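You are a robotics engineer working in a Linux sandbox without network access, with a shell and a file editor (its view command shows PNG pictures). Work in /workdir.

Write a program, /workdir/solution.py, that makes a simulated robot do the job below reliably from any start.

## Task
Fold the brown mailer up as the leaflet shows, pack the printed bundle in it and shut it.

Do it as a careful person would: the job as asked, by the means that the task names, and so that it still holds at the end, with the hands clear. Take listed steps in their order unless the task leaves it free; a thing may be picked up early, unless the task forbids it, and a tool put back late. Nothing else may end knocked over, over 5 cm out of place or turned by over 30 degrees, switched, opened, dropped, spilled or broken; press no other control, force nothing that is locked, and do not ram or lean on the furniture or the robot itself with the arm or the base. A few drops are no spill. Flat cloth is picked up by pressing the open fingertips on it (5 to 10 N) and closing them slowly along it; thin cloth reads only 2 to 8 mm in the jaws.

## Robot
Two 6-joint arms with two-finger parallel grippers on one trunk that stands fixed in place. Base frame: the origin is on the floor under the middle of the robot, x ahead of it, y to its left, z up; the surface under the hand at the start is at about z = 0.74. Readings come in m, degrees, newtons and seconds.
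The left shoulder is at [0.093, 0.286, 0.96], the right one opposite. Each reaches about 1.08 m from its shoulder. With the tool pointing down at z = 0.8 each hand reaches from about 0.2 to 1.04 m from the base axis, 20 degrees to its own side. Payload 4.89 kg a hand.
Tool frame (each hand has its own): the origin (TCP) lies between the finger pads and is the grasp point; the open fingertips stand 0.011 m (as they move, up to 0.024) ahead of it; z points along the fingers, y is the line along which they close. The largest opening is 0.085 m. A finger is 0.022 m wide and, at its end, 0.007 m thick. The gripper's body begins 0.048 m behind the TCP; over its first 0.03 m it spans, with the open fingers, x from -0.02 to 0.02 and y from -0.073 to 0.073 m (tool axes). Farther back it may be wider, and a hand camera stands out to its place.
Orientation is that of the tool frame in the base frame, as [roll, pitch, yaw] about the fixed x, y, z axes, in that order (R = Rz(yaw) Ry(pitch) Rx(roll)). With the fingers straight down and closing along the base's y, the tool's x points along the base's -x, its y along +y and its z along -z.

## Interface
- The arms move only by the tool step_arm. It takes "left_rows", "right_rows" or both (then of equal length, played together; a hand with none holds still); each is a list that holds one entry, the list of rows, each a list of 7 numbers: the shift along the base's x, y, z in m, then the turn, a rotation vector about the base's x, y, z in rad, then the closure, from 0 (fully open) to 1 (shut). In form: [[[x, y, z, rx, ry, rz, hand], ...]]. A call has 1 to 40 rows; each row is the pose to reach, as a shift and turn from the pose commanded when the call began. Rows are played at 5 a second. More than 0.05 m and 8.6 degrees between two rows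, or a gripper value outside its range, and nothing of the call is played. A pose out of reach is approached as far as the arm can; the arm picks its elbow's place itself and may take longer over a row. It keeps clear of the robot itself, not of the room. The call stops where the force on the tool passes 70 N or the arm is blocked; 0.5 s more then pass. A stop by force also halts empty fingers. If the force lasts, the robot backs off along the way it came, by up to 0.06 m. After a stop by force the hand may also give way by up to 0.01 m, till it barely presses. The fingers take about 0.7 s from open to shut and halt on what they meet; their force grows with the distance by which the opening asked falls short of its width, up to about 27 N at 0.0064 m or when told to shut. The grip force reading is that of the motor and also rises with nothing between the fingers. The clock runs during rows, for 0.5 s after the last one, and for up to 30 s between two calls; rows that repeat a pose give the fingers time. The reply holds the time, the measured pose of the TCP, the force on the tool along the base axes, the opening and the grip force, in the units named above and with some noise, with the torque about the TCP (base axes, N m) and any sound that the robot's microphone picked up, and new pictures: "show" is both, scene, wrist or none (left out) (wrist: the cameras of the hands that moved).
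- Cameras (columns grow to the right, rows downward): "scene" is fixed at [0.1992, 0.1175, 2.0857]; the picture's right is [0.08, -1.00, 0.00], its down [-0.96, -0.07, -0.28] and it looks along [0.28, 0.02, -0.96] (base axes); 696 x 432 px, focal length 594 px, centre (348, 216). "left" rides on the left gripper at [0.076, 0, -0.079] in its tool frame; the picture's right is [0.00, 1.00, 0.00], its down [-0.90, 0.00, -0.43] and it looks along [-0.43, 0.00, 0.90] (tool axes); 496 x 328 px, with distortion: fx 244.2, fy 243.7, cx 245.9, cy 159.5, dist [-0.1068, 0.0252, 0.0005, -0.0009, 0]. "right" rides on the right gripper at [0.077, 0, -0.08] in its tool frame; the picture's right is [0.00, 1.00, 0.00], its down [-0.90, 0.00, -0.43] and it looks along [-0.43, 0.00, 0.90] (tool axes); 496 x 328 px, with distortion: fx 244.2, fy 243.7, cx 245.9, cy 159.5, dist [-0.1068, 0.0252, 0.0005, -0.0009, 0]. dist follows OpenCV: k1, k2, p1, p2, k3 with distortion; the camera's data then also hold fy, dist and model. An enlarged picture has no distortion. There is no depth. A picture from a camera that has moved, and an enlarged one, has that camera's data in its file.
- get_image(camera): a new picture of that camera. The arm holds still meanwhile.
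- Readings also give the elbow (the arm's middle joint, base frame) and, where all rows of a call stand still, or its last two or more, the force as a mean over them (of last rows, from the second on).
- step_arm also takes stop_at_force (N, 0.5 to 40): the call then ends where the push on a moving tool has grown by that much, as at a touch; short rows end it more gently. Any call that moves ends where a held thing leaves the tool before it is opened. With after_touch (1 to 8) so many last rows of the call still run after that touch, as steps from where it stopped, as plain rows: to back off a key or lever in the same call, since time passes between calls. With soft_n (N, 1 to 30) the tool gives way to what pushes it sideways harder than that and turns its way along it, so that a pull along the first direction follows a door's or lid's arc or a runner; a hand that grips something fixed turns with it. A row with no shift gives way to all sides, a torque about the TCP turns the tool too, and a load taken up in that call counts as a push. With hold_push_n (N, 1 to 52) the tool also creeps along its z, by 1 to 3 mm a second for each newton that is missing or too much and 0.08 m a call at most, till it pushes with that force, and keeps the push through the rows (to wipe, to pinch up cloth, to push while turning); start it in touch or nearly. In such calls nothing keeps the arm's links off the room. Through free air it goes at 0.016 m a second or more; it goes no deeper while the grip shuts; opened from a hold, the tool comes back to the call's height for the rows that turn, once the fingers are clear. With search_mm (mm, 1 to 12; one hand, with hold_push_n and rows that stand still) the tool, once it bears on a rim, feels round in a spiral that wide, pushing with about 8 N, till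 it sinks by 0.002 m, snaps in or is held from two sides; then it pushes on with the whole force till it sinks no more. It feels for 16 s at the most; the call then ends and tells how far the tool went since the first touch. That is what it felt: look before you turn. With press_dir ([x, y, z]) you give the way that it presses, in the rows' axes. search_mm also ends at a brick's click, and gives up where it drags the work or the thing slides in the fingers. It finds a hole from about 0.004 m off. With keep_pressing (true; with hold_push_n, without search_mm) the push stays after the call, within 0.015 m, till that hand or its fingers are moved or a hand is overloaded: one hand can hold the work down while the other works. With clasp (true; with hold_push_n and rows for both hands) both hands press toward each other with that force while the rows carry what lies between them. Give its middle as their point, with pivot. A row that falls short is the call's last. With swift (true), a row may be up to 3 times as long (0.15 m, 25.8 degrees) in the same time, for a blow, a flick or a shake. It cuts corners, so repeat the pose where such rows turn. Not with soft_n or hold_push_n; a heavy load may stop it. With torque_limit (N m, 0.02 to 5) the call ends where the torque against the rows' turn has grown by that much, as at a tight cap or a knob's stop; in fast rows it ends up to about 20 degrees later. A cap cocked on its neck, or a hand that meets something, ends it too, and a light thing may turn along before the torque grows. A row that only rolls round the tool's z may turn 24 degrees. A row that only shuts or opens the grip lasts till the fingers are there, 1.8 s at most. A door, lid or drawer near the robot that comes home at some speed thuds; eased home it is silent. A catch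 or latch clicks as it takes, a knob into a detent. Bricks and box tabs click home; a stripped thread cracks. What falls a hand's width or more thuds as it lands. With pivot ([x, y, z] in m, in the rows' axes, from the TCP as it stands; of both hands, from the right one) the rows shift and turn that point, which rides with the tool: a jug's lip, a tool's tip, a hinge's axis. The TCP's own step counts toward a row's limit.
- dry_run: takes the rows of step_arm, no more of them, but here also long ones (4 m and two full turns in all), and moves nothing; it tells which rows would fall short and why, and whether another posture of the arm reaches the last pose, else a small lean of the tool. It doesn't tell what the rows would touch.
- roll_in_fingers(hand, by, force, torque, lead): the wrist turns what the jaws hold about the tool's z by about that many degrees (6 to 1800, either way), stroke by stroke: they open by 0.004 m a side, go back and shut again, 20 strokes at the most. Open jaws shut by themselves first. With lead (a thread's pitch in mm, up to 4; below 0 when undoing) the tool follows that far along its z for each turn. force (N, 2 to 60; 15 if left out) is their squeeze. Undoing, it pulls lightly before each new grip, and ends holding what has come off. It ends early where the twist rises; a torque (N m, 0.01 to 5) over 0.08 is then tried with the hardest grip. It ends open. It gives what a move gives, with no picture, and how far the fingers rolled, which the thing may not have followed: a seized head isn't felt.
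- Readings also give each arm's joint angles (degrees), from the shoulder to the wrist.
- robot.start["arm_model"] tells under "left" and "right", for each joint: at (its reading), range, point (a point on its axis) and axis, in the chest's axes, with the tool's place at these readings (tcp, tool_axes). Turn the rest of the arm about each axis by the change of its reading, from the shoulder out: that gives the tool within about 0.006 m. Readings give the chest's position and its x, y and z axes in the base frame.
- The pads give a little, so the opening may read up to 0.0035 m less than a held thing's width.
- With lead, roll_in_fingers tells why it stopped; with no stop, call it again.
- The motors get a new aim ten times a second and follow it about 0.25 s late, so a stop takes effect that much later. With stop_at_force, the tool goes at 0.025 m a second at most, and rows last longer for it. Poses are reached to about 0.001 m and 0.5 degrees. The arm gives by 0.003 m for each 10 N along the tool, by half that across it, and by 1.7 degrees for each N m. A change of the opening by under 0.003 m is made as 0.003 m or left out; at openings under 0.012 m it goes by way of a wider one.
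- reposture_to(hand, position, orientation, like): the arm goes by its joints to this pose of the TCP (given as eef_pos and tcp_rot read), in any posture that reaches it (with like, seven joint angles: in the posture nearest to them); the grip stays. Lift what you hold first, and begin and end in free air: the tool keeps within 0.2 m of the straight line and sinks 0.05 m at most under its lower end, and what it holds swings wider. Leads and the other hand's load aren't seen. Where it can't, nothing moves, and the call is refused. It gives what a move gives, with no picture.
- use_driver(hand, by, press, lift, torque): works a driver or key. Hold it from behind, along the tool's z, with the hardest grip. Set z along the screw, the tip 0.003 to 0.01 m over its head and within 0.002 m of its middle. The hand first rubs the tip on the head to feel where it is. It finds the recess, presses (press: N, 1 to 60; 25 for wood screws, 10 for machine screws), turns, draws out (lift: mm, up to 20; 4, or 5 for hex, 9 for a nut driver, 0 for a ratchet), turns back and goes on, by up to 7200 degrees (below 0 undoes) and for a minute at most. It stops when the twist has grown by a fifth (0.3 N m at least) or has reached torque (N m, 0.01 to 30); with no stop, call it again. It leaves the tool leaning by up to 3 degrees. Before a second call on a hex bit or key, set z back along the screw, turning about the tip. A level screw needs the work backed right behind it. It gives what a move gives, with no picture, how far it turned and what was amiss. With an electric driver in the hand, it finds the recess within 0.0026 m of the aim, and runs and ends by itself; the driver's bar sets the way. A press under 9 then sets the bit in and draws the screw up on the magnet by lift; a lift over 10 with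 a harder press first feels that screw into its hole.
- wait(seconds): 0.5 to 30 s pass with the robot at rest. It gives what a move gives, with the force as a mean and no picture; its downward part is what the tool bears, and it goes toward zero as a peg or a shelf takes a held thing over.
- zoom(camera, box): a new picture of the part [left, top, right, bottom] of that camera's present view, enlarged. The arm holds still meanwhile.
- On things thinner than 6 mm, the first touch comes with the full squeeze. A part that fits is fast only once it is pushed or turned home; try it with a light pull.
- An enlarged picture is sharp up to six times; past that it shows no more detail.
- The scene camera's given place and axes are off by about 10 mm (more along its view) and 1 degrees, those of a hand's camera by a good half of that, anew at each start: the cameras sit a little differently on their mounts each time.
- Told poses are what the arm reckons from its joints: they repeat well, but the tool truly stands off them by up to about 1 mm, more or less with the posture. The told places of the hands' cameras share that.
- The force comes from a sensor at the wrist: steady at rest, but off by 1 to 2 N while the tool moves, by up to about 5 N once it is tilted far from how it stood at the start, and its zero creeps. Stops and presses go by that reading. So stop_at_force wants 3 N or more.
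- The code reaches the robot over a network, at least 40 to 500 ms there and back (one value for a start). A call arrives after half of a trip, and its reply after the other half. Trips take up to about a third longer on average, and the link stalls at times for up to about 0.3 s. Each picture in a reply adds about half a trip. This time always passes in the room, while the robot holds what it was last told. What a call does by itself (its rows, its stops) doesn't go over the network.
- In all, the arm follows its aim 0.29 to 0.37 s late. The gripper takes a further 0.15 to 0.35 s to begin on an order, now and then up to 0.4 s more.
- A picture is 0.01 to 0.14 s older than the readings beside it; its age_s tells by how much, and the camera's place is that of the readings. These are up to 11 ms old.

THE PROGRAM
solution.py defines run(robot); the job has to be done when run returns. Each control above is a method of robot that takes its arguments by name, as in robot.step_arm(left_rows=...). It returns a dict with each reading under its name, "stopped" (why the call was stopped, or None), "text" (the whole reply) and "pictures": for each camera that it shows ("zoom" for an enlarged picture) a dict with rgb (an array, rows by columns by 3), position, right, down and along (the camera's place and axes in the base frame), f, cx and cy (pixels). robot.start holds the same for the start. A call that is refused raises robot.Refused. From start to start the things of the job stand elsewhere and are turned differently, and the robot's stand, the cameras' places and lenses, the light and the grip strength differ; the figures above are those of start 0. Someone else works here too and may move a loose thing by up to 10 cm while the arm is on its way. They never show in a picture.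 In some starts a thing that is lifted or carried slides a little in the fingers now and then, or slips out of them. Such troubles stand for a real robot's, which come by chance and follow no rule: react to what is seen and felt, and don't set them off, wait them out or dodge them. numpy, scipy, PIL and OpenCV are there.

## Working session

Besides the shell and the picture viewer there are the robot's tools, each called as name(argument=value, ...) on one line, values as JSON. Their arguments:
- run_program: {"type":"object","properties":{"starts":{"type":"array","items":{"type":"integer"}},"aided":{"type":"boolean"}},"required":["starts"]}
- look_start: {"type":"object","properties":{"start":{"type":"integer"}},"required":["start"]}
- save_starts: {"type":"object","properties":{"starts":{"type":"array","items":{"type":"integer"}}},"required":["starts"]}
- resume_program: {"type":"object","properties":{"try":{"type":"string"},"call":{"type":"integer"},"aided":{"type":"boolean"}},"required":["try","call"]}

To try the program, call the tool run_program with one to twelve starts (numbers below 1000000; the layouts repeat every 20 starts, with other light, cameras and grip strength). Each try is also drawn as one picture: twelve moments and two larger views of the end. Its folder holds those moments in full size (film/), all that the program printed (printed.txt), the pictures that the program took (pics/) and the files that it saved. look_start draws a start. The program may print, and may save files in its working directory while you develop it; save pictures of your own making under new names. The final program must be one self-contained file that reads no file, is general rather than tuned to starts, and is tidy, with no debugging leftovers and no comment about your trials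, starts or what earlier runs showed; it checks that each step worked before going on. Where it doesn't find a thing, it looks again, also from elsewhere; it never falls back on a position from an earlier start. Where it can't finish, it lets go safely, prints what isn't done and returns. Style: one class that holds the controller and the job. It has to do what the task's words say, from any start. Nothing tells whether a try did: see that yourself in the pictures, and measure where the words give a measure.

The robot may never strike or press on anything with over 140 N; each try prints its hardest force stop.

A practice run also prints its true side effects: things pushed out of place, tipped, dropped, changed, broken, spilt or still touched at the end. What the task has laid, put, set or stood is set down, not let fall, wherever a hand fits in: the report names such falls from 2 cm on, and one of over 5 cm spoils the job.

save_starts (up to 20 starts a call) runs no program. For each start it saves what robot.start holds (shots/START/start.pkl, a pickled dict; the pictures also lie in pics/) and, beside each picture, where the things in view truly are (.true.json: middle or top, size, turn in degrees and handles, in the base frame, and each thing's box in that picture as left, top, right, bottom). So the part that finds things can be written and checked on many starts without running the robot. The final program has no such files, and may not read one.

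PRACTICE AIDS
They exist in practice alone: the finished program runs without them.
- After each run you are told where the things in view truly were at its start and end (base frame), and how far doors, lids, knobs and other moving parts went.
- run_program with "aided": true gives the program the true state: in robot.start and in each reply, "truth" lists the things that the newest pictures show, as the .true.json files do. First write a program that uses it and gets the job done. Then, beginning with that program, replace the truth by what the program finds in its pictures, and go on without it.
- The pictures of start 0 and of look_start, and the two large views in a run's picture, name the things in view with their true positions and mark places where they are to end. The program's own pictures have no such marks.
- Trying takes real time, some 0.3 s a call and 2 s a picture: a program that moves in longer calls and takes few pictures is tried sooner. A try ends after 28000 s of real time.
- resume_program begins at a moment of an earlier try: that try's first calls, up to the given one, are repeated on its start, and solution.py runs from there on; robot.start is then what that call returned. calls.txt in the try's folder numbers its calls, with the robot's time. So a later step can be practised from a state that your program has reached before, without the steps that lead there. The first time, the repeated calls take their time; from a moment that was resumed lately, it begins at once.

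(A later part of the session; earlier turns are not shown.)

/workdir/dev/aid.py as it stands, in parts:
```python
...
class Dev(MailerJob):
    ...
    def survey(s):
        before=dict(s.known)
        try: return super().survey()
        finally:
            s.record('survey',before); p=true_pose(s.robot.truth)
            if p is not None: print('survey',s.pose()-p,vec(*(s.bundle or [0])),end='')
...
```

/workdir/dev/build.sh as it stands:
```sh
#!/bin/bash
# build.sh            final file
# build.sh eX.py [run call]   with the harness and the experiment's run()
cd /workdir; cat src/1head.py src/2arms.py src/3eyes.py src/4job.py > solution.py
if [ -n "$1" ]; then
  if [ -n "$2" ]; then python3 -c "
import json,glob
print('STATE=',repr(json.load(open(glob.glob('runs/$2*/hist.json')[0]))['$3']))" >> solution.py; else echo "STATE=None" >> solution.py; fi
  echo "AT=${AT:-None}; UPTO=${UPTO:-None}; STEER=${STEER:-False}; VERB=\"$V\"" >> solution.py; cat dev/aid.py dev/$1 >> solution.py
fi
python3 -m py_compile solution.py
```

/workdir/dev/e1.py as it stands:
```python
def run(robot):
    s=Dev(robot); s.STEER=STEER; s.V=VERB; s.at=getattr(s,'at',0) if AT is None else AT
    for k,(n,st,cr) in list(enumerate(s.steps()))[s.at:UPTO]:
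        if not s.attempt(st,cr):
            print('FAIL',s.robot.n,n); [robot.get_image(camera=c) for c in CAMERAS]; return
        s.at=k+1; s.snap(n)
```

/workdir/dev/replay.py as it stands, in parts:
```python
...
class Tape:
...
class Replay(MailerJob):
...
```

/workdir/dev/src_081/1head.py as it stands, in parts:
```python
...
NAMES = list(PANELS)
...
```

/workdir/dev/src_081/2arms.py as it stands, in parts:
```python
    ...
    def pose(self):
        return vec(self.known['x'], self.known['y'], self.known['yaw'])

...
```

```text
truly, at the end (base frame, m): brown mailer right wall top middle [0.45, 0.111, 0.794], turned to 93.9 degrees (shut 90.0, open 0.0); brown mailer left wall top middle [0.456, 0.359, 0.794], turned to 94.7 degrees (shut 90.0, open 0.0); brown mailer right outer wall middle [0.45, 0.107, 0.768], turned to 89.5 degrees (shut 90.0, open 0.0); brown mailer right lid wing middle [0.451, 0.119, 0.773], turned to 90.7 degrees (shut 90.0, open 0.0); brown mailer left outer wall middle [0.456, 0.362, 0.768], turned to 89.5 degrees (shut 90.0, open 0.0); brown mailer left lid wing middle [0.457, 0.351, 0.773], turned to 88.8 degrees (shut 90.0, open 0.0); brown mailer right inner wall middle [0.45, 0.115, 0.768], turned to 85.3 degrees (shut 90.0, open 0.0); brown mailer left inner wall middle [0.456, 0.355, 0.768], turned to 84.5 degrees (shut 90.0, open 0.0); brown mailer lid middle [0.454, 0.235, 0.792], turned to 91.3 degrees (shut 90.0, open 0.0); bundle board middle [0.488, -0.154, 0.743], turned 75.0 degrees; brown mailer back wall middle [0.504, 0.234, 0.768], turned to 91.3 degrees (shut 90.0, open 0.0); brown mailer front wall middle [0.401, 0.236, 0.768], turned to 89.1 degrees (shut 90.0, open 0.0); brown mailer tuck flap middle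 [0.404, 0.236, 0.767], turned to 88.2 degrees (shut 90.0, open 0.0); mailer leaflet middle [0.736, 0.259, 0.873], turned -77.0 degrees
truly, parts that move: brown mailer tuck flap turns from 90 (shut) to 0 (open) degrees: -0 at the start, -0 to 144.1 on the way, 88.2 at the end; brown mailer left lid wing turns from 90 (shut) to 0 (open) degrees: 0 at the start, -1.5 to 147.8 on the way, 88.8 at the end; brown mailer left back ear turns from 90 (shut) to 0 (open) degrees: 0 at the start, -27.8 to 153 on the way, 89.5 at the end; brown mailer left inner wall turns from 90 (shut) to 0 (open) degrees: 0 at the start, -17.4 to 109.5 on the way, 84.5 at the end; brown mailer right lid wing turns from 90 (shut) to 0 (open) degrees: 0 at the start, -0.5 to 154.7 on the way, 90.7 at the end; brown mailer left wall top turns from 90 (shut) to 0 (open) degrees: 0 at the start, -12.3 to 99 on the way, 94.7 at the end; brown mailer lid turns from 90 (shut) to 0 (open) degrees: -0 at the start, -1.6 to 91.3 on the way, 91.3 at the end; brown mailer left outer wall turns from 90 (shut) to 0 (open) degrees: -0 at the start, -0 to 90.5 on the way, 89.5 at the end
The mailer is folded, packed and shut.

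start 155: the program ran to its end; ended at 720 s after 385 calls; force stops 0; side effects: none; picture: runs/083_start155/film.png
truly, at the start (base frame, m): brown mailer middle [0.403, 0.218, 0.741], turned -109.0 degrees; printed bundle middle [0.387, -0.189, 0.766], turned 153.0 degrees; brown mailer inside top [0.407, 0.217, 0.743], turned -109.0 degrees; brown mailer left wall top middle [0.461, 0.392, 0.741], turned to 0.0 degrees (shut 90.0, open 0.0); brown mailer left inner wall middle [0.47, 0.42, 0.741], turned to 0.0 degrees (shut 90.0, open 0.0); brown mailer left outer wall middle [0.452, 0.364, 0.741], turned to -0.0 degrees (shut 90.0, open 0.0); brown mailer left back ear middle [0.522, 0.332, 0.741], turned to 0.0 degrees (shut 90.0, open 0.0); brown mailer left front ear middle [0.377, 0.381, 0.741], turned to -0.0 degrees (shut 90.0, open 0.0); brown mailer left lid wing middle [0.593, 0.297, 0.741], turned to 0.0 degrees (shut 90.0, open 0.0); brown mailer right lid wing middle [0.507, 0.041, 0.741], turned to 0.0 degrees (shut 90.0, open 0.0); brown mailer back wall middle [0.477, 0.193, 0.741], turned to -0.0 degrees (shut 90.0, open 0.0); bundle board middle [0.387, -0.189, 0.743], turned 63.0 degrees; brown mailer front wall middle [0.329, 0.243, 0.741], turned to 0.0 degrees (shut 90.0, open 0.0); brown mailer right back ear middle [0.429, 0.055, 0.741], turned to 0.0 degrees (shut 90.0, open 0.0); brown mailer lid middle [0.549, 0.169, 0.741], turned to -0.0 degrees (shut 90.0, open 0.0); mailer leaflet middle [0.772, 0.196, 0.873], turned -91.0 degrees
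truly, at the end (base frame, m): brown mailer left wall top middle [0.477, 0.322, 0.794], turned to 94.7 degrees (shut 90.0, open 0.0); brown mailer right wall top middle [0.459, 0.074, 0.794], turned to 93.9 degrees (shut 90.0, open 0.0); brown mailer left outer wall middle [0.477, 0.325, 0.768], turned to 89.5 degrees (shut 90.0, open 0.0); brown mailer left lid wing middle [0.477, 0.314, 0.773], turned to 88.8 degrees (shut 90.0, open 0.0); brown mailer right outer wall middle [0.459, 0.071, 0.768], turned to 89.5 degrees (shut 90.0, open 0.0); brown mailer right lid wing middle [0.461, 0.082, 0.773], turned to 88.8 degrees (shut 90.0, open 0.0); brown mailer left inner wall middle [0.477, 0.318, 0.768], turned to 84.5 degrees (shut 90.0, open 0.0); brown mailer right inner wall middle [0.46, 0.078, 0.768], turned to 85.3 degrees (shut 90.0, open 0.0); brown mailer lid middle [0.469, 0.198, 0.792], turned to 91.3 degrees (shut 90.0, open 0.0); brown mailer back wall middle [0.519, 0.194, 0.768], turned to 91.3 degrees (shut 90.0, open 0.0); brown mailer front wall middle [0.416, 0.201, 0.768], turned to 89.2 degrees (shut 90.0, open 0.0); brown mailer tuck flap middle [0.419, 0.201, 0.767], turned to 88.2 degrees (shut 90.0, open 0.0); bundle board middle [0.387, -0.189, 0.743], turned 63.0 degrees; mailer leaflet middle [0.772, 0.196, 0.873], turned -91.0 degrees
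truly, parts that move: brown mailer left wall top turns from 90 (shut) to 0 (open) degrees: 0 at the start, -12.8 to 98.2 on the way, 94.7 at the end; brown mailer left inner wall turns from 90 (shut) to 0 (open) degrees: 0 at the start, -15.9 to 107.6 on the way, 84.5 at the end; brown mailer left outer wall turns from 90 (shut) to 0 (open) degrees: -0 at the start, -0 to 90.5 on the way, 89.5 at the end; brown mailer left back ear turns from 90 (shut) to 0 (open) degrees: 0 at the start, -28.3 to 153 on the way, 89.5 at the end; brown mailer left front ear turns from 90 (shut) to 0 (open) degrees: -0 at the start, -20.3 to 152.7 on the way, 89.4 at the end; brown mailer left lid wing turns from 90 (shut) to 0 (open) degrees: 0 at the start, -1.4 to 148.3 on the way, 88.8 at the end; brown mailer right lid wing turns from 90 (shut) to 0 (open) degrees: 0 at the start, 0 to 145.5 on the way, 88.8 at the end; brown mailer back wall turns from 90 (shut) to 0 (open) degrees: -0 at the start, -0 to 148.1 on the way, 91.3 at the end
The mailer is folded, packed and shut.

start 156: the program ran to its end; ended at 939 s after 413 calls; force stops 0; side effects: none; picture: runs/083_start156/film.png
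truly, at the start (base frame, m): brown mailer middle [0.432, 0.26, 0.741], turned -99.0 degrees; printed bundle middle [0.437, -0.132, 0.766], turned -28.0 degrees; brown mailer inside top [0.436, 0.26, 0.743], turned -99.0 degrees; brown mailer left inner wall middle [0.464, 0.471, 0.741], turned to 0.0 degrees (shut 90.0, open 0.0); brown mailer left wall top middle [0.459, 0.442, 0.741], turned to 0.0 degrees (shut 90.0, open 0.0); brown mailer left outer wall middle [0.455, 0.413, 0.741], turned to -0.0 degrees (shut 90.0, open 0.0); brown mailer right lid wing middle [0.565, 0.104, 0.741], turned to 0.0 degrees (shut 90.0, open 0.0); brown mailer left back ear middle [0.529, 0.394, 0.741], turned to 0.0 degrees (shut 90.0, open 0.0); brown mailer right back ear middle [0.486, 0.104, 0.741], turned to 0.0 degrees (shut 90.0, open 0.0); brown mailer left front ear middle [0.378, 0.416, 0.741], turned to -0.0 degrees (shut 90.0, open 0.0); brown mailer left lid wing middle [0.606, 0.371, 0.741], turned to 0.0 degrees (shut 90.0, open 0.0); bundle board middle [0.437, -0.132, 0.743], turned -118.0 degrees; brown mailer right inner wall middle [0.401, 0.05, 0.741], turned to 0.0 degrees (shut 90.0, open 0.0); brown mailer right wall top middle [0.405, 0.079, 0.741], turned to 0.0 degrees (shut 90.0, open 0.0); brown mailer right outer wall middle [0.409, 0.108, 0.741], turned to -0.0 degrees (shut 90.0, open 0.0); brown mailer back wall middle [0.509, 0.249, 0.741], turned to -0.0 degrees (shut 90.0, open 0.0)
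truly, at the end (base frame, m): brown mailer left wall top middle [0.479, 0.387, 0.794], turned to 94.7 degrees (shut 90.0, open 0.0); brown mailer right wall top middle [0.475, 0.138, 0.794], turned to 93.9 degrees (shut 90.0, open 0.0); brown mailer left lid wing middle [0.479, 0.379, 0.774], turned to 88.8 degrees (shut 90.0, open 0.0); brown mailer left outer wall middle [0.479, 0.39, 0.768], turned to 89.5 degrees (shut 90.0, open 0.0); brown mailer right lid wing middle [0.476, 0.146, 0.774], turned to 88.8 degrees (shut 90.0, open 0.0); brown mailer right outer wall middle [0.475, 0.135, 0.768], turned to 89.5 degrees (shut 90.0, open 0.0); brown mailer left inner wall middle [0.479, 0.383, 0.768], turned to 84.5 degrees (shut 90.0, open 0.0); brown mailer right inner wall middle [0.475, 0.142, 0.768], turned to 85.3 degrees (shut 90.0, open 0.0); brown mailer lid middle [0.477, 0.263, 0.793], turned to 90.8 degrees (shut 90.0, open 0.0); brown mailer back wall middle [0.528, 0.262, 0.768], turned to 91.2 degrees (shut 90.0, open 0.0); bundle board middle [0.437, -0.132, 0.743], turned -118.0 degrees; brown mailer tuck flap middle [0.428, 0.263, 0.768], turned to 88.7 degrees (shut 90.0, open 0.0); brown mailer front wall middle [0.425, 0.263, 0.768], turned to 89.3 degrees (shut 90.0, open 0.0); mailer leaflet middle [0.823, 0.278, 0.873], turned -89.0 degrees
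truly, parts that move: brown mailer left inner wall turns from 90 (shut) to 0 (open) degrees: 0 at the start, -16.9 to 110 on the way, 84.5 at the end; brown mailer left wall top turns from 90 (shut) to 0 (open) degrees: 0 at the start, -12.7 to 98.7 on the way, 94.7 at the end; brown mailer left outer wall turns from 90 (shut) to 0 (open) degrees: -0 at the start, -0 to 90.5 on the way, 89.5 at the end; brown mailer right lid wing turns from 90 (shut) to 0 (open) degrees: 0 at the start, -0.6 to 147.2 on the way, 88.8 at the end; brown mailer left back ear turns from 90 (shut) to 0 (open) degrees: 0 at the start, -29.4 to 153.6 on the way, 89.4 at the end; brown mailer right back ear turns from 90 (shut) to 0 (open) degrees: 0 at the start, -29.4 to 153 on the way, 89.4 at the end; brown mailer left front ear turns from 90 (shut) to 0 (open) degrees: -0 at the start, -23 to 153.5 on the way, 89.4 at the end; brown mailer left lid wing turns from 90 (shut) to 0 (open) degrees: 0 at the start, -1.3 to 149.3 on the way, 88.8 at the end
Interrupted: an arm was stopped (stopped in row 6 (right hand): the held thing left the tool; the commanded pose is now the measured one)
The mailer is folded, packed and shut.

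start 157: the program ran to its end; ended at 727 s after 383 calls; force stops 0; side effects: none; picture: runs/083_start157/film.png
truly, at the start (base frame, m): brown mailer middle [0.437, 0.148, 0.741], turned -120.0 degrees; printed bundle middle [0.426, -0.189, 0.766], turned -16.0 degrees; brown mailer inside top [0.441, 0.146, 0.743], turned -120.0 degrees; brown mailer left inner wall middle [0.545, 0.332, 0.741], turned to 0.0 degrees (shut 90.0, open 0.0); brown mailer left wall top middle [0.53, 0.307, 0.741], turned to 0.0 degrees (shut 90.0, open 0.0); bundle board middle [0.426, -0.189, 0.743], turned -106.0 degrees; brown mailer right lid wing middle [0.503, -0.047, 0.741], turned to 0.0 degrees (shut 90.0, open 0.0); brown mailer left outer wall middle [0.515, 0.281, 0.741], turned to -0.0 degrees (shut 90.0, open 0.0); brown mailer left front ear middle [0.445, 0.313, 0.741], turned to -0.0 degrees (shut 90.0, open 0.0); brown mailer left back ear middle [0.577, 0.235, 0.741], turned to 0.0 degrees (shut 90.0, open 0.0); brown mailer right back ear middle [0.429, -0.017, 0.741], turned to 0.0 degrees (shut 90.0, open 0.0); brown mailer tuck flap middle [0.633, 0.033, 0.741], turned to -0.0 degrees (shut 90.0, open 0.0); brown mailer left lid wing middle [0.64, 0.186, 0.741], turned to 0.0 degrees (shut 90.0, open 0.0); brown mailer lid middle [0.571, 0.07, 0.741], turned to -0.0 degrees (shut 90.0, open 0.0); brown mailer right inner wall middle [0.33, -0.035, 0.741], turned to 0.0 degrees (shut 90.0, open 0.0); brown mailer right wall top middle [0.344, -0.01, 0.741], turned to 0.0 degrees (shut 90.0, open 0.0)
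truly, at the end (base frame, m): brown mailer left wall top middle [0.461, 0.32, 0.794], turned to 94.7 degrees (shut 90.0, open 0.0); brown mailer right wall top middle [0.441, 0.072, 0.794], turned to 93.9 degrees (shut 90.0, open 0.0); brown mailer left outer wall middle [0.461, 0.323, 0.768], turned to 89.5 degrees (shut 90.0, open 0.0); brown mailer left lid wing middle [0.461, 0.312, 0.773], turned to 88.8 degrees (shut 90.0, open 0.0); brown mailer right outer wall middle [0.441, 0.069, 0.768], turned to 89.5 degrees (shut 90.0, open 0.0); brown mailer right lid wing middle [0.442, 0.08, 0.773], turned to 88.8 degrees (shut 90.0, open 0.0); brown mailer left inner wall middle [0.461, 0.316, 0.768], turned to 84.5 degrees (shut 90.0, open 0.0); brown mailer right inner wall middle [0.441, 0.076, 0.768], turned to 85.3 degrees (shut 90.0, open 0.0); brown mailer lid middle [0.451, 0.196, 0.792], turned to 91.3 degrees (shut 90.0, open 0.0); bundle board middle [0.426, -0.189, 0.743], turned -106.0 degrees; brown mailer back wall middle [0.502, 0.192, 0.768], turned to 91.3 degrees (shut 90.0, open 0.0); brown mailer front wall middle [0.399, 0.2, 0.768], turned to 89.2 degrees (shut 90.0, open 0.0); brown mailer tuck flap middle [0.402, 0.2, 0.767], turned to 88.2 degrees (shut 90.0, open 0.0); mailer leaflet middle [0.814, 0.206, 0.873], turned -83.0 degrees
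truly, parts that move: brown mailer left inner wall turns from 90 (shut) to 0 (open) degrees: 0 at the start, -16.9 to 109.3 on the way, 84.5 at the end; brown mailer left wall top turns from 90 (shut) to 0 (open) degrees: 0 at the start, -12.6 to 98.9 on the way, 94.7 at the end; brown mailer right lid wing turns from 90 (shut) to 0 (open) degrees: 0 at the start, 0 to 149.2 on the way, 88.8 at the end; brown mailer left outer wall turns from 90 (shut) to 0 (open) degrees: -0 at the start, -0 to 90.4 on the way, 89.5 at the end; brown mailer left front ear turns from 90 (shut) to 0 (open) degrees: -0 at the start, -25.1 to 151.6 on the way, 89.4 at the end; brown mailer left back ear turns from 90 (shut) to 0 (open) degrees: 0 at the start, -27.8 to 152.2 on the way, 89.5 at the end; brown mailer right back ear turns from 90 (shut) to 0 (open) degrees: 0 at the start, -27.8 to 150 on the way, 89.4 at the end; brown mailer tuck flap turns from 90 (shut) to 0 (open) degrees: -0 at the start, -0.8 to 141.2 on the way, 88.2 at the end
The mailer is folded, packed and shut.

start 159: the program ran to its end; ended at 850 s after 395 calls; force stops 0; side effects: none; picture: runs/083_start159/film.png
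truly, at the start (base frame, m): brown mailer middle [0.337, 0.202, 0.741], turned -106.0 degrees; printed bundle middle [0.485, -0.169, 0.766], turned 44.0 degrees; brown mailer inside top [0.341, 0.201, 0.743], turned -106.0 degrees; brown mailer left lid wing middle [0.524, 0.288, 0.741], turned to 0.0 degrees (shut 90.0, open 0.0); brown mailer left back ear middle [0.452, 0.32, 0.741], turned to 0.0 degrees (shut 90.0, open 0.0); brown mailer left wall top middle [0.389, 0.378, 0.741], turned to 0.0 degrees (shut 90.0, open 0.0); brown mailer left inner wall middle [0.397, 0.406, 0.741], turned to 0.0 degrees (shut 90.0, open 0.0); brown mailer left outer wall middle [0.381, 0.35, 0.741], turned to -0.0 degrees (shut 90.0, open 0.0); brown mailer lid middle [0.485, 0.158, 0.741], turned to -0.0 degrees (shut 90.0, open 0.0); brown mailer back wall middle [0.412, 0.18, 0.741], turned to -0.0 degrees (shut 90.0, open 0.0); brown mailer left front ear middle [0.305, 0.364, 0.741], turned to -0.0 degrees (shut 90.0, open 0.0); brown mailer tuck flap middle [0.555, 0.138, 0.741], turned to -0.0 degrees (shut 90.0, open 0.0); bundle board middle [0.485, -0.169, 0.743], turned -46.0 degrees; mailer leaflet middle [0.758, 0.137, 0.873], turned -88.0 degrees; brown mailer right lid wing middle [0.448, 0.028, 0.741], turned to 0.0 degrees (shut 90.0, open 0.0); brown mailer front wall middle [0.262, 0.224, 0.741], turned to 0.0 degrees (shut 90.0, open 0.0)
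truly, at the end (base frame, m): brown mailer left wall top middle [0.474, 0.389, 0.794], turned to 94.7 degrees (shut 90.0, open 0.0); brown mailer right wall top middle [0.472, 0.14, 0.794], turned to 94.0 degrees (shut 90.0, open 0.0); brown mailer left lid wing middle [0.475, 0.381, 0.773], turned to 88.8 degrees (shut 90.0, open 0.0); brown mailer left outer wall middle [0.474, 0.392, 0.768], turned to 89.5 degrees (shut 90.0, open 0.0); brown mailer right lid wing middle [0.472, 0.148, 0.773], turned to 88.8 degrees (shut 90.0, open 0.0); brown mailer right outer wall middle [0.471, 0.137, 0.768], turned to 89.5 degrees (shut 90.0, open 0.0); brown mailer left inner wall middle [0.474, 0.385, 0.768], turned to 84.5 degrees (shut 90.0, open 0.0); brown mailer right inner wall middle [0.472, 0.144, 0.768], turned to 85.2 degrees (shut 90.0, open 0.0); brown mailer lid middle [0.473, 0.264, 0.792], turned to 91.2 degrees (shut 90.0, open 0.0); brown mailer back wall middle [0.524, 0.264, 0.768], turned to 91.2 degrees (shut 90.0, open 0.0); brown mailer tuck flap middle [0.424, 0.265, 0.767], turned to 88.3 degrees (shut 90.0, open 0.0); brown mailer front wall middle [0.421, 0.265, 0.768], turned to 89.3 degrees (shut 90.0, open 0.0); bundle board middle [0.485, -0.169, 0.743], turned -46.0 degrees; mailer leaflet middle [0.758, 0.137, 0.873], turned -88.0 degrees
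truly, parts that move: brown mailer left lid wing turns from 90 (shut) to 0 (open) degrees: 0 at the start, -1.1 to 148 on the way, 88.8 at the end; brown mailer left back ear turns from 90 (shut) to 0 (open) degrees: 0 at the start, -32 to 154.8 on the way, 89.4 at the end; brown mailer left wall top turns from 90 (shut) to 0 (open) degrees: 0 at the start, -13.5 to 99.1 on the way, 94.7 at the end; brown mailer left inner wall turns from 90 (shut) to 0 (open) degrees: 0 at the start, -17.7 to 108.3 on the way, 84.5 at the end; brown mailer left outer wall turns from 90 (shut) to 0 (open) degrees: -0 at the start, -0 to 90.5 on the way, 89.5 at the end; brown mailer lid turns from 90 (shut) to 0 (open) degrees: -0 at the start, -1.2 to 91.5 on the way, 91.2 at the end; brown mailer back wall turns from 90 (shut) to 0 (open) degrees: -0 at the start, -0 to 148.9 on the way, 91.2 at the end; brown mailer left front ear turns from 90 (shut) to 0 (open) degrees: -0 at the start, -25.2 to 153.6 on the way, 89.4 at the end
The mailer is folded, packed and shut.
```

```bash
cd /workdir && cp -r src dev/src_083
tail -32 runs/083_start142/calls.txt | awk '{printf "%s:%s%s ",$1,$2,substr($4,1,1)}'; echo; tail -32 runs/083_start141/calls.txt | awk '{printf "%s:%s%s ",$1,$2,substr($4,1,1)}'; python3 - <<'EOF'
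import cv2,glob,numpy as np
F=sorted(glob.glob('/workdir/runs/083_start142/pics/*.png'))[-6:]
ims=[]
for f in F:
    i=cv2.imread(f).astype(float); i=np.clip(i*min(2,120/i.mean()),0,255).astype('uint8'); cv2.putText(i,f.split('/')[-1],(4,16),0,.5,(0,255,255),1); ims.append(i)
cv2.imwrite('/workdir/dev/a.png',np.vstack([np.hstack(ims[k:k+2]) for k in (0,2,4)]))
EOF
```

```text
360:733.5g 361:737.9s 362:738.0g 363:738.2g 364:739.4s 365:740.8s 366:742.2s 367:743.6s 368:745.0s 369:746.4s 370:747.8s 371:749.2s 372:750.6s 373:752.0s 374:752.1g 375:752.3g 376:756.7s 377:758.5s 378:760.9s 379:762.2s 380:764.8s 381:766.0s 382:767.2s 383:768.4s 384:772.0s 385:773.4s 386:774.8s 387:776.3s 388:777.5s 389:782.3s 390:782.5g 391:782.7g 
352:671.6g 353:675.7s 354:675.7g 355:675.8g 356:676.9s 357:678.2s 358:679.5s 359:680.7s 360:682.0s 361:683.3s 362:684.6s 363:685.9s 364:687.1s 365:688.4s 366:688.5g 367:688.5g 368:692.8s 369:694.5s 370:696.7s 371:698.0s 372:700.5s 373:701.6s 374:702.7s 375:703.8s 376:707.2s 377:708.5s 378:709.8s 379:711.3s 380:712.4s 381:717.0s 382:717.1g 383:717.2g 
```

View /workdir/dev/a.png

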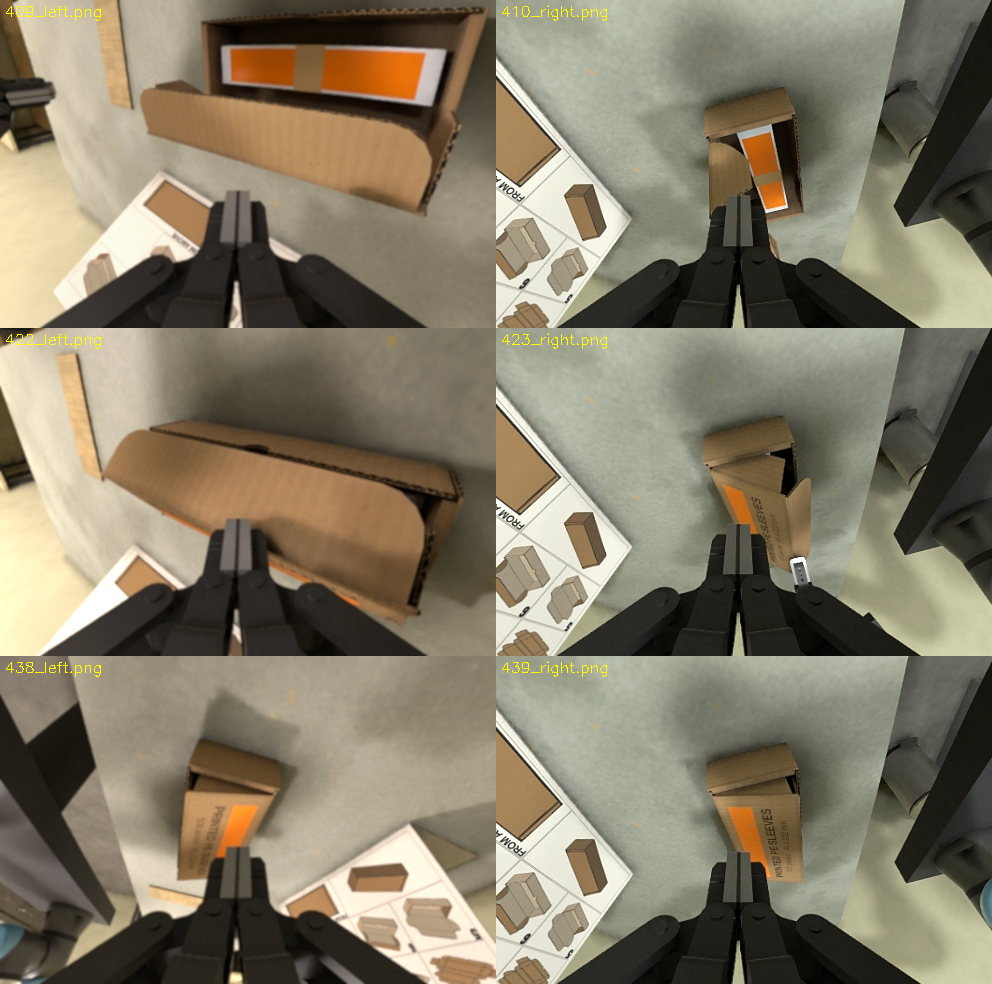

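```bash
cd /workdir && cat > dev/mkstate.py <<'EOF'
"mkstate.py RUN CALL AT x y yaw: a harness state for a plain run, just before the lid is shut"
import sys; sys.path.insert(0,'/workdir/dev')
from replay import *
run,call,at=sys.argv[1],sys.argv[2],int(sys.argv[3]); s=Replay(Tape(run)); s.survey()
s.known.update(zip(('x','y','yaw'),map(float,sys.argv[4:7])))
for n in NAMES[1:]: s.known[n]={'lid':0,'tuck flap':84}.get(n,94 if 'top' in n else 85 if 'inner' in n else 86 if 'wing' in n else 89)
json.dump({call:pickle.dumps(dict(at=at,known=s.known,side=1,bundle=(*s.pose(),43,1),board=s.board,limits=s.limits,n=int(call),truth={})).hex()},open(f'/workdir/runs/{run}/hist.json','w'))
EOF
python3 dev/mkstate.py 083_start142 360 13 476 213 -91 && V="TF L" dev/build.sh e1.py 083_start142 360
```

```text
(no output)
```

resume_program(try="083_start142", call=360, aided=true)

```text
start 142: the program ran to its end; ended at 783 s after 33 calls; force stops 0; side effects: none; picture: runs/084_start142/film.png
truly, at the start (base frame, m): brown mailer middle [0.455, 0.121, 0.741], turned -119.0 degrees; printed bundle middle [0.446, -0.225, 0.766], turned 176.0 degrees; brown mailer inside top [0.459, 0.119, 0.743], turned -119.0 degrees; brown mailer left outer wall middle [0.529, 0.256, 0.741], turned to -0.0 degrees (shut 90.0, open 0.0); bundle board middle [0.446, -0.225, 0.743], turned 86.0 degrees; brown mailer left back ear middle [0.593, 0.212, 0.741], turned to 0.0 degrees (shut 90.0, open 0.0); brown mailer left wall top middle [0.544, 0.282, 0.741], turned to 0.0 degrees (shut 90.0, open 0.0); brown mailer right lid wing middle [0.526, -0.072, 0.741], turned to 0.0 degrees (shut 90.0, open 0.0); brown mailer left front ear middle [0.458, 0.286, 0.741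], turned to -0.0 degrees (shut 90.0, open 0.0); brown mailer left inner wall middle [0.557, 0.307, 0.741], turned to 0.0 degrees (shut 90.0, open 0.0); brown mailer back wall middle [0.524, 0.083, 0.741], turned to -0.0 degrees (shut 90.0, open 0.0); brown mailer left lid wing middle [0.656, 0.165, 0.741], turned to 0.0 degrees (shut 90.0, open 0.0); brown mailer front wall middle [0.387, 0.158, 0.741], turned to 0.0 degrees (shut 90.0, open 0.0); brown mailer lid middle [0.591, 0.046, 0.741], turned to -0.0 degrees (shut 90.0, open 0.0); brown mailer tuck flap middle [0.655, 0.011, 0.741], turned to -0.0 degrees (shut 90.0, open 0.0); brown mailer right back ear middle [0.452, -0.044, 0.741], turned to 0.0 degrees (shut 90.0, open 0.0)
truly, at the end (base frame, m): brown mailer right wall top middle [0.473, 0.088, 0.794], turned to 93.9 degrees (shut 90.0, open 0.0); brown mailer left wall top middle [0.479, 0.336, 0.794], turned to 94.7 degrees (shut 90.0, open 0.0); brown mailer right lid wing middle [0.474, 0.096, 0.774], turned to 88.8 degrees (shut 90.0, open 0.0); brown mailer left lid wing middle [0.479, 0.329, 0.774], turned to 88.8 degrees (shut 90.0, open 0.0); brown mailer right outer wall middle [0.473, 0.085, 0.768], turned to 89.5 degrees (shut 90.0, open 0.0); brown mailer left outer wall middle [0.479, 0.34, 0.768], turned to 89.5 degrees (shut 90.0, open 0.0); brown mailer right inner wall middle [0.473, 0.092, 0.768], turned to 85.3 degrees (shut 90.0, open 0.0); brown mailer left inner wall middle [0.479, 0.333, 0.768], turned to 84.5 degrees (shut 90.0, open 0.0); brown mailer lid middle [0.476, 0.212, 0.793], turned to 90.6 degrees (shut 90.0, open 0.0); brown mailer back wall middle [0.527, 0.211, 0.768], turned to 91.2 degrees (shut 90.0, open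 0.0); brown mailer tuck flap middle [0.427, 0.214, 0.768], turned to 89.0 degrees (shut 90.0, open 0.0); brown mailer front wall middle [0.424, 0.214, 0.768], turned to 89.3 degrees (shut 90.0, open 0.0); bundle board middle [0.446, -0.225, 0.743], turned 86.0 degrees; mailer leaflet middle [0.826, 0.074, 0.873], turned -100.0 degrees
truly, parts that move: brown mailer left outer wall turns from 90 (shut) to 0 (open) degrees: -0 at the start, -0 to 90.5 on the way, 89.5 at the end; brown mailer left back ear turns from 90 (shut) to 0 (open) degrees: 0 at the start, -27.8 to 153.4 on the way, 89.4 at the end; brown mailer left wall top turns from 90 (shut) to 0 (open) degrees: 0 at the start, -13.5 to 99.1 on the way, 94.7 at the end; brown mailer right lid wing turns from 90 (shut) to 0 (open) degrees: 0 at the start, -0.1 to 146.3 on the way, 88.8 at the end; brown mailer left front ear turns from 90 (shut) to 0 (open) degrees: -0 at the start, -27.9 to 153 on the way, 89.4 at the end; brown mailer left inner wall turns from 90 (shut) to 0 (open) degrees: 0 at the start, -18.2 to 109.4 on the way, 84.5 at the end; brown mailer back wall turns from 90 (shut) to 0 (open) degrees: -0 at the start, -0 to 147.8 on the way, 91.2 at the end; brown mailer left lid wing turns from 90 (shut) to 0 (open) degrees: 0 at the start, -1 to 148.5 on the way, 88.8 at the end
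  [363 z205 0N L-1 TF82 d1]  [366 z171 1N L-1 TF82 d2]  [367 z158 4N L-1 TF88 d2]  [368 z157 3N L3 TF88 d2]  [369 z156 5N L8 TF86 d2]  [370 z153 5N L14 TF86 d2]  [371 z149 7N L21 TF86 d2]  [372 z144 9N L27 TF86 d2]  [373 z138 9N L34 TF84 d2]  [374 z131 10N L40 TF84 d2]  [375 z121 6N L48 TF83 d4]  [378 z105 0N L49 TF82 d-0]  [379 z94 4N L52 TF82 d-0]  [380 z93 4N L52 TF82 d-0]  [381 z93 4N L52 TF82 d-0]  [382 z93 4N L52 TF114 d-0]  [383 z88 4N L58 TF116 d-0]  [384 z84 6N L62 TF115 d0]  [385 z79 8N L67 TF115 d0]  [386 z78 5N L69 TF103 d0]  [387 z70 5N L77 TF100 d0]  [388 z63 4N L84 TF95 d0]  [389 z56 8N L91 TF88 d0]  [390 z55 15N L92 TF88 d0]  [391 z200 0N L91 d0] =13@393
```

```bash
cd /workdir && wc -l src/*.py && cat dev/build.sh
```

```text
  109 src/1head.py
  161 src/2arms.py
  389 src/3eyes.py
  650 src/4job.py
 1309 total
#!/bin/bash
# build.sh            final file
# build.sh eX.py [run call]   with the harness and the experiment's run()
cd /workdir; cat src/1head.py src/2arms.py src/3eyes.py src/4job.py > solution.py
if [ -n "$1" ]; then
  if [ -n "$2" ]; then python3 -c "
import json,glob
print('STATE=',repr(json.load(open(glob.glob('runs/$2*/hist.json')[0]))['$3']))" >> solution.py; else echo "STATE=None" >> solution.py; fi
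  echo "AT=${AT:-None}; UPTO=${UPTO:-None}; STEER=${STEER:-False}; VERB=\"$V\"" >> solution.py; cat dev/aid.py dev/$1 >> solution.py
fi
python3 -m py_compile solution.py
```

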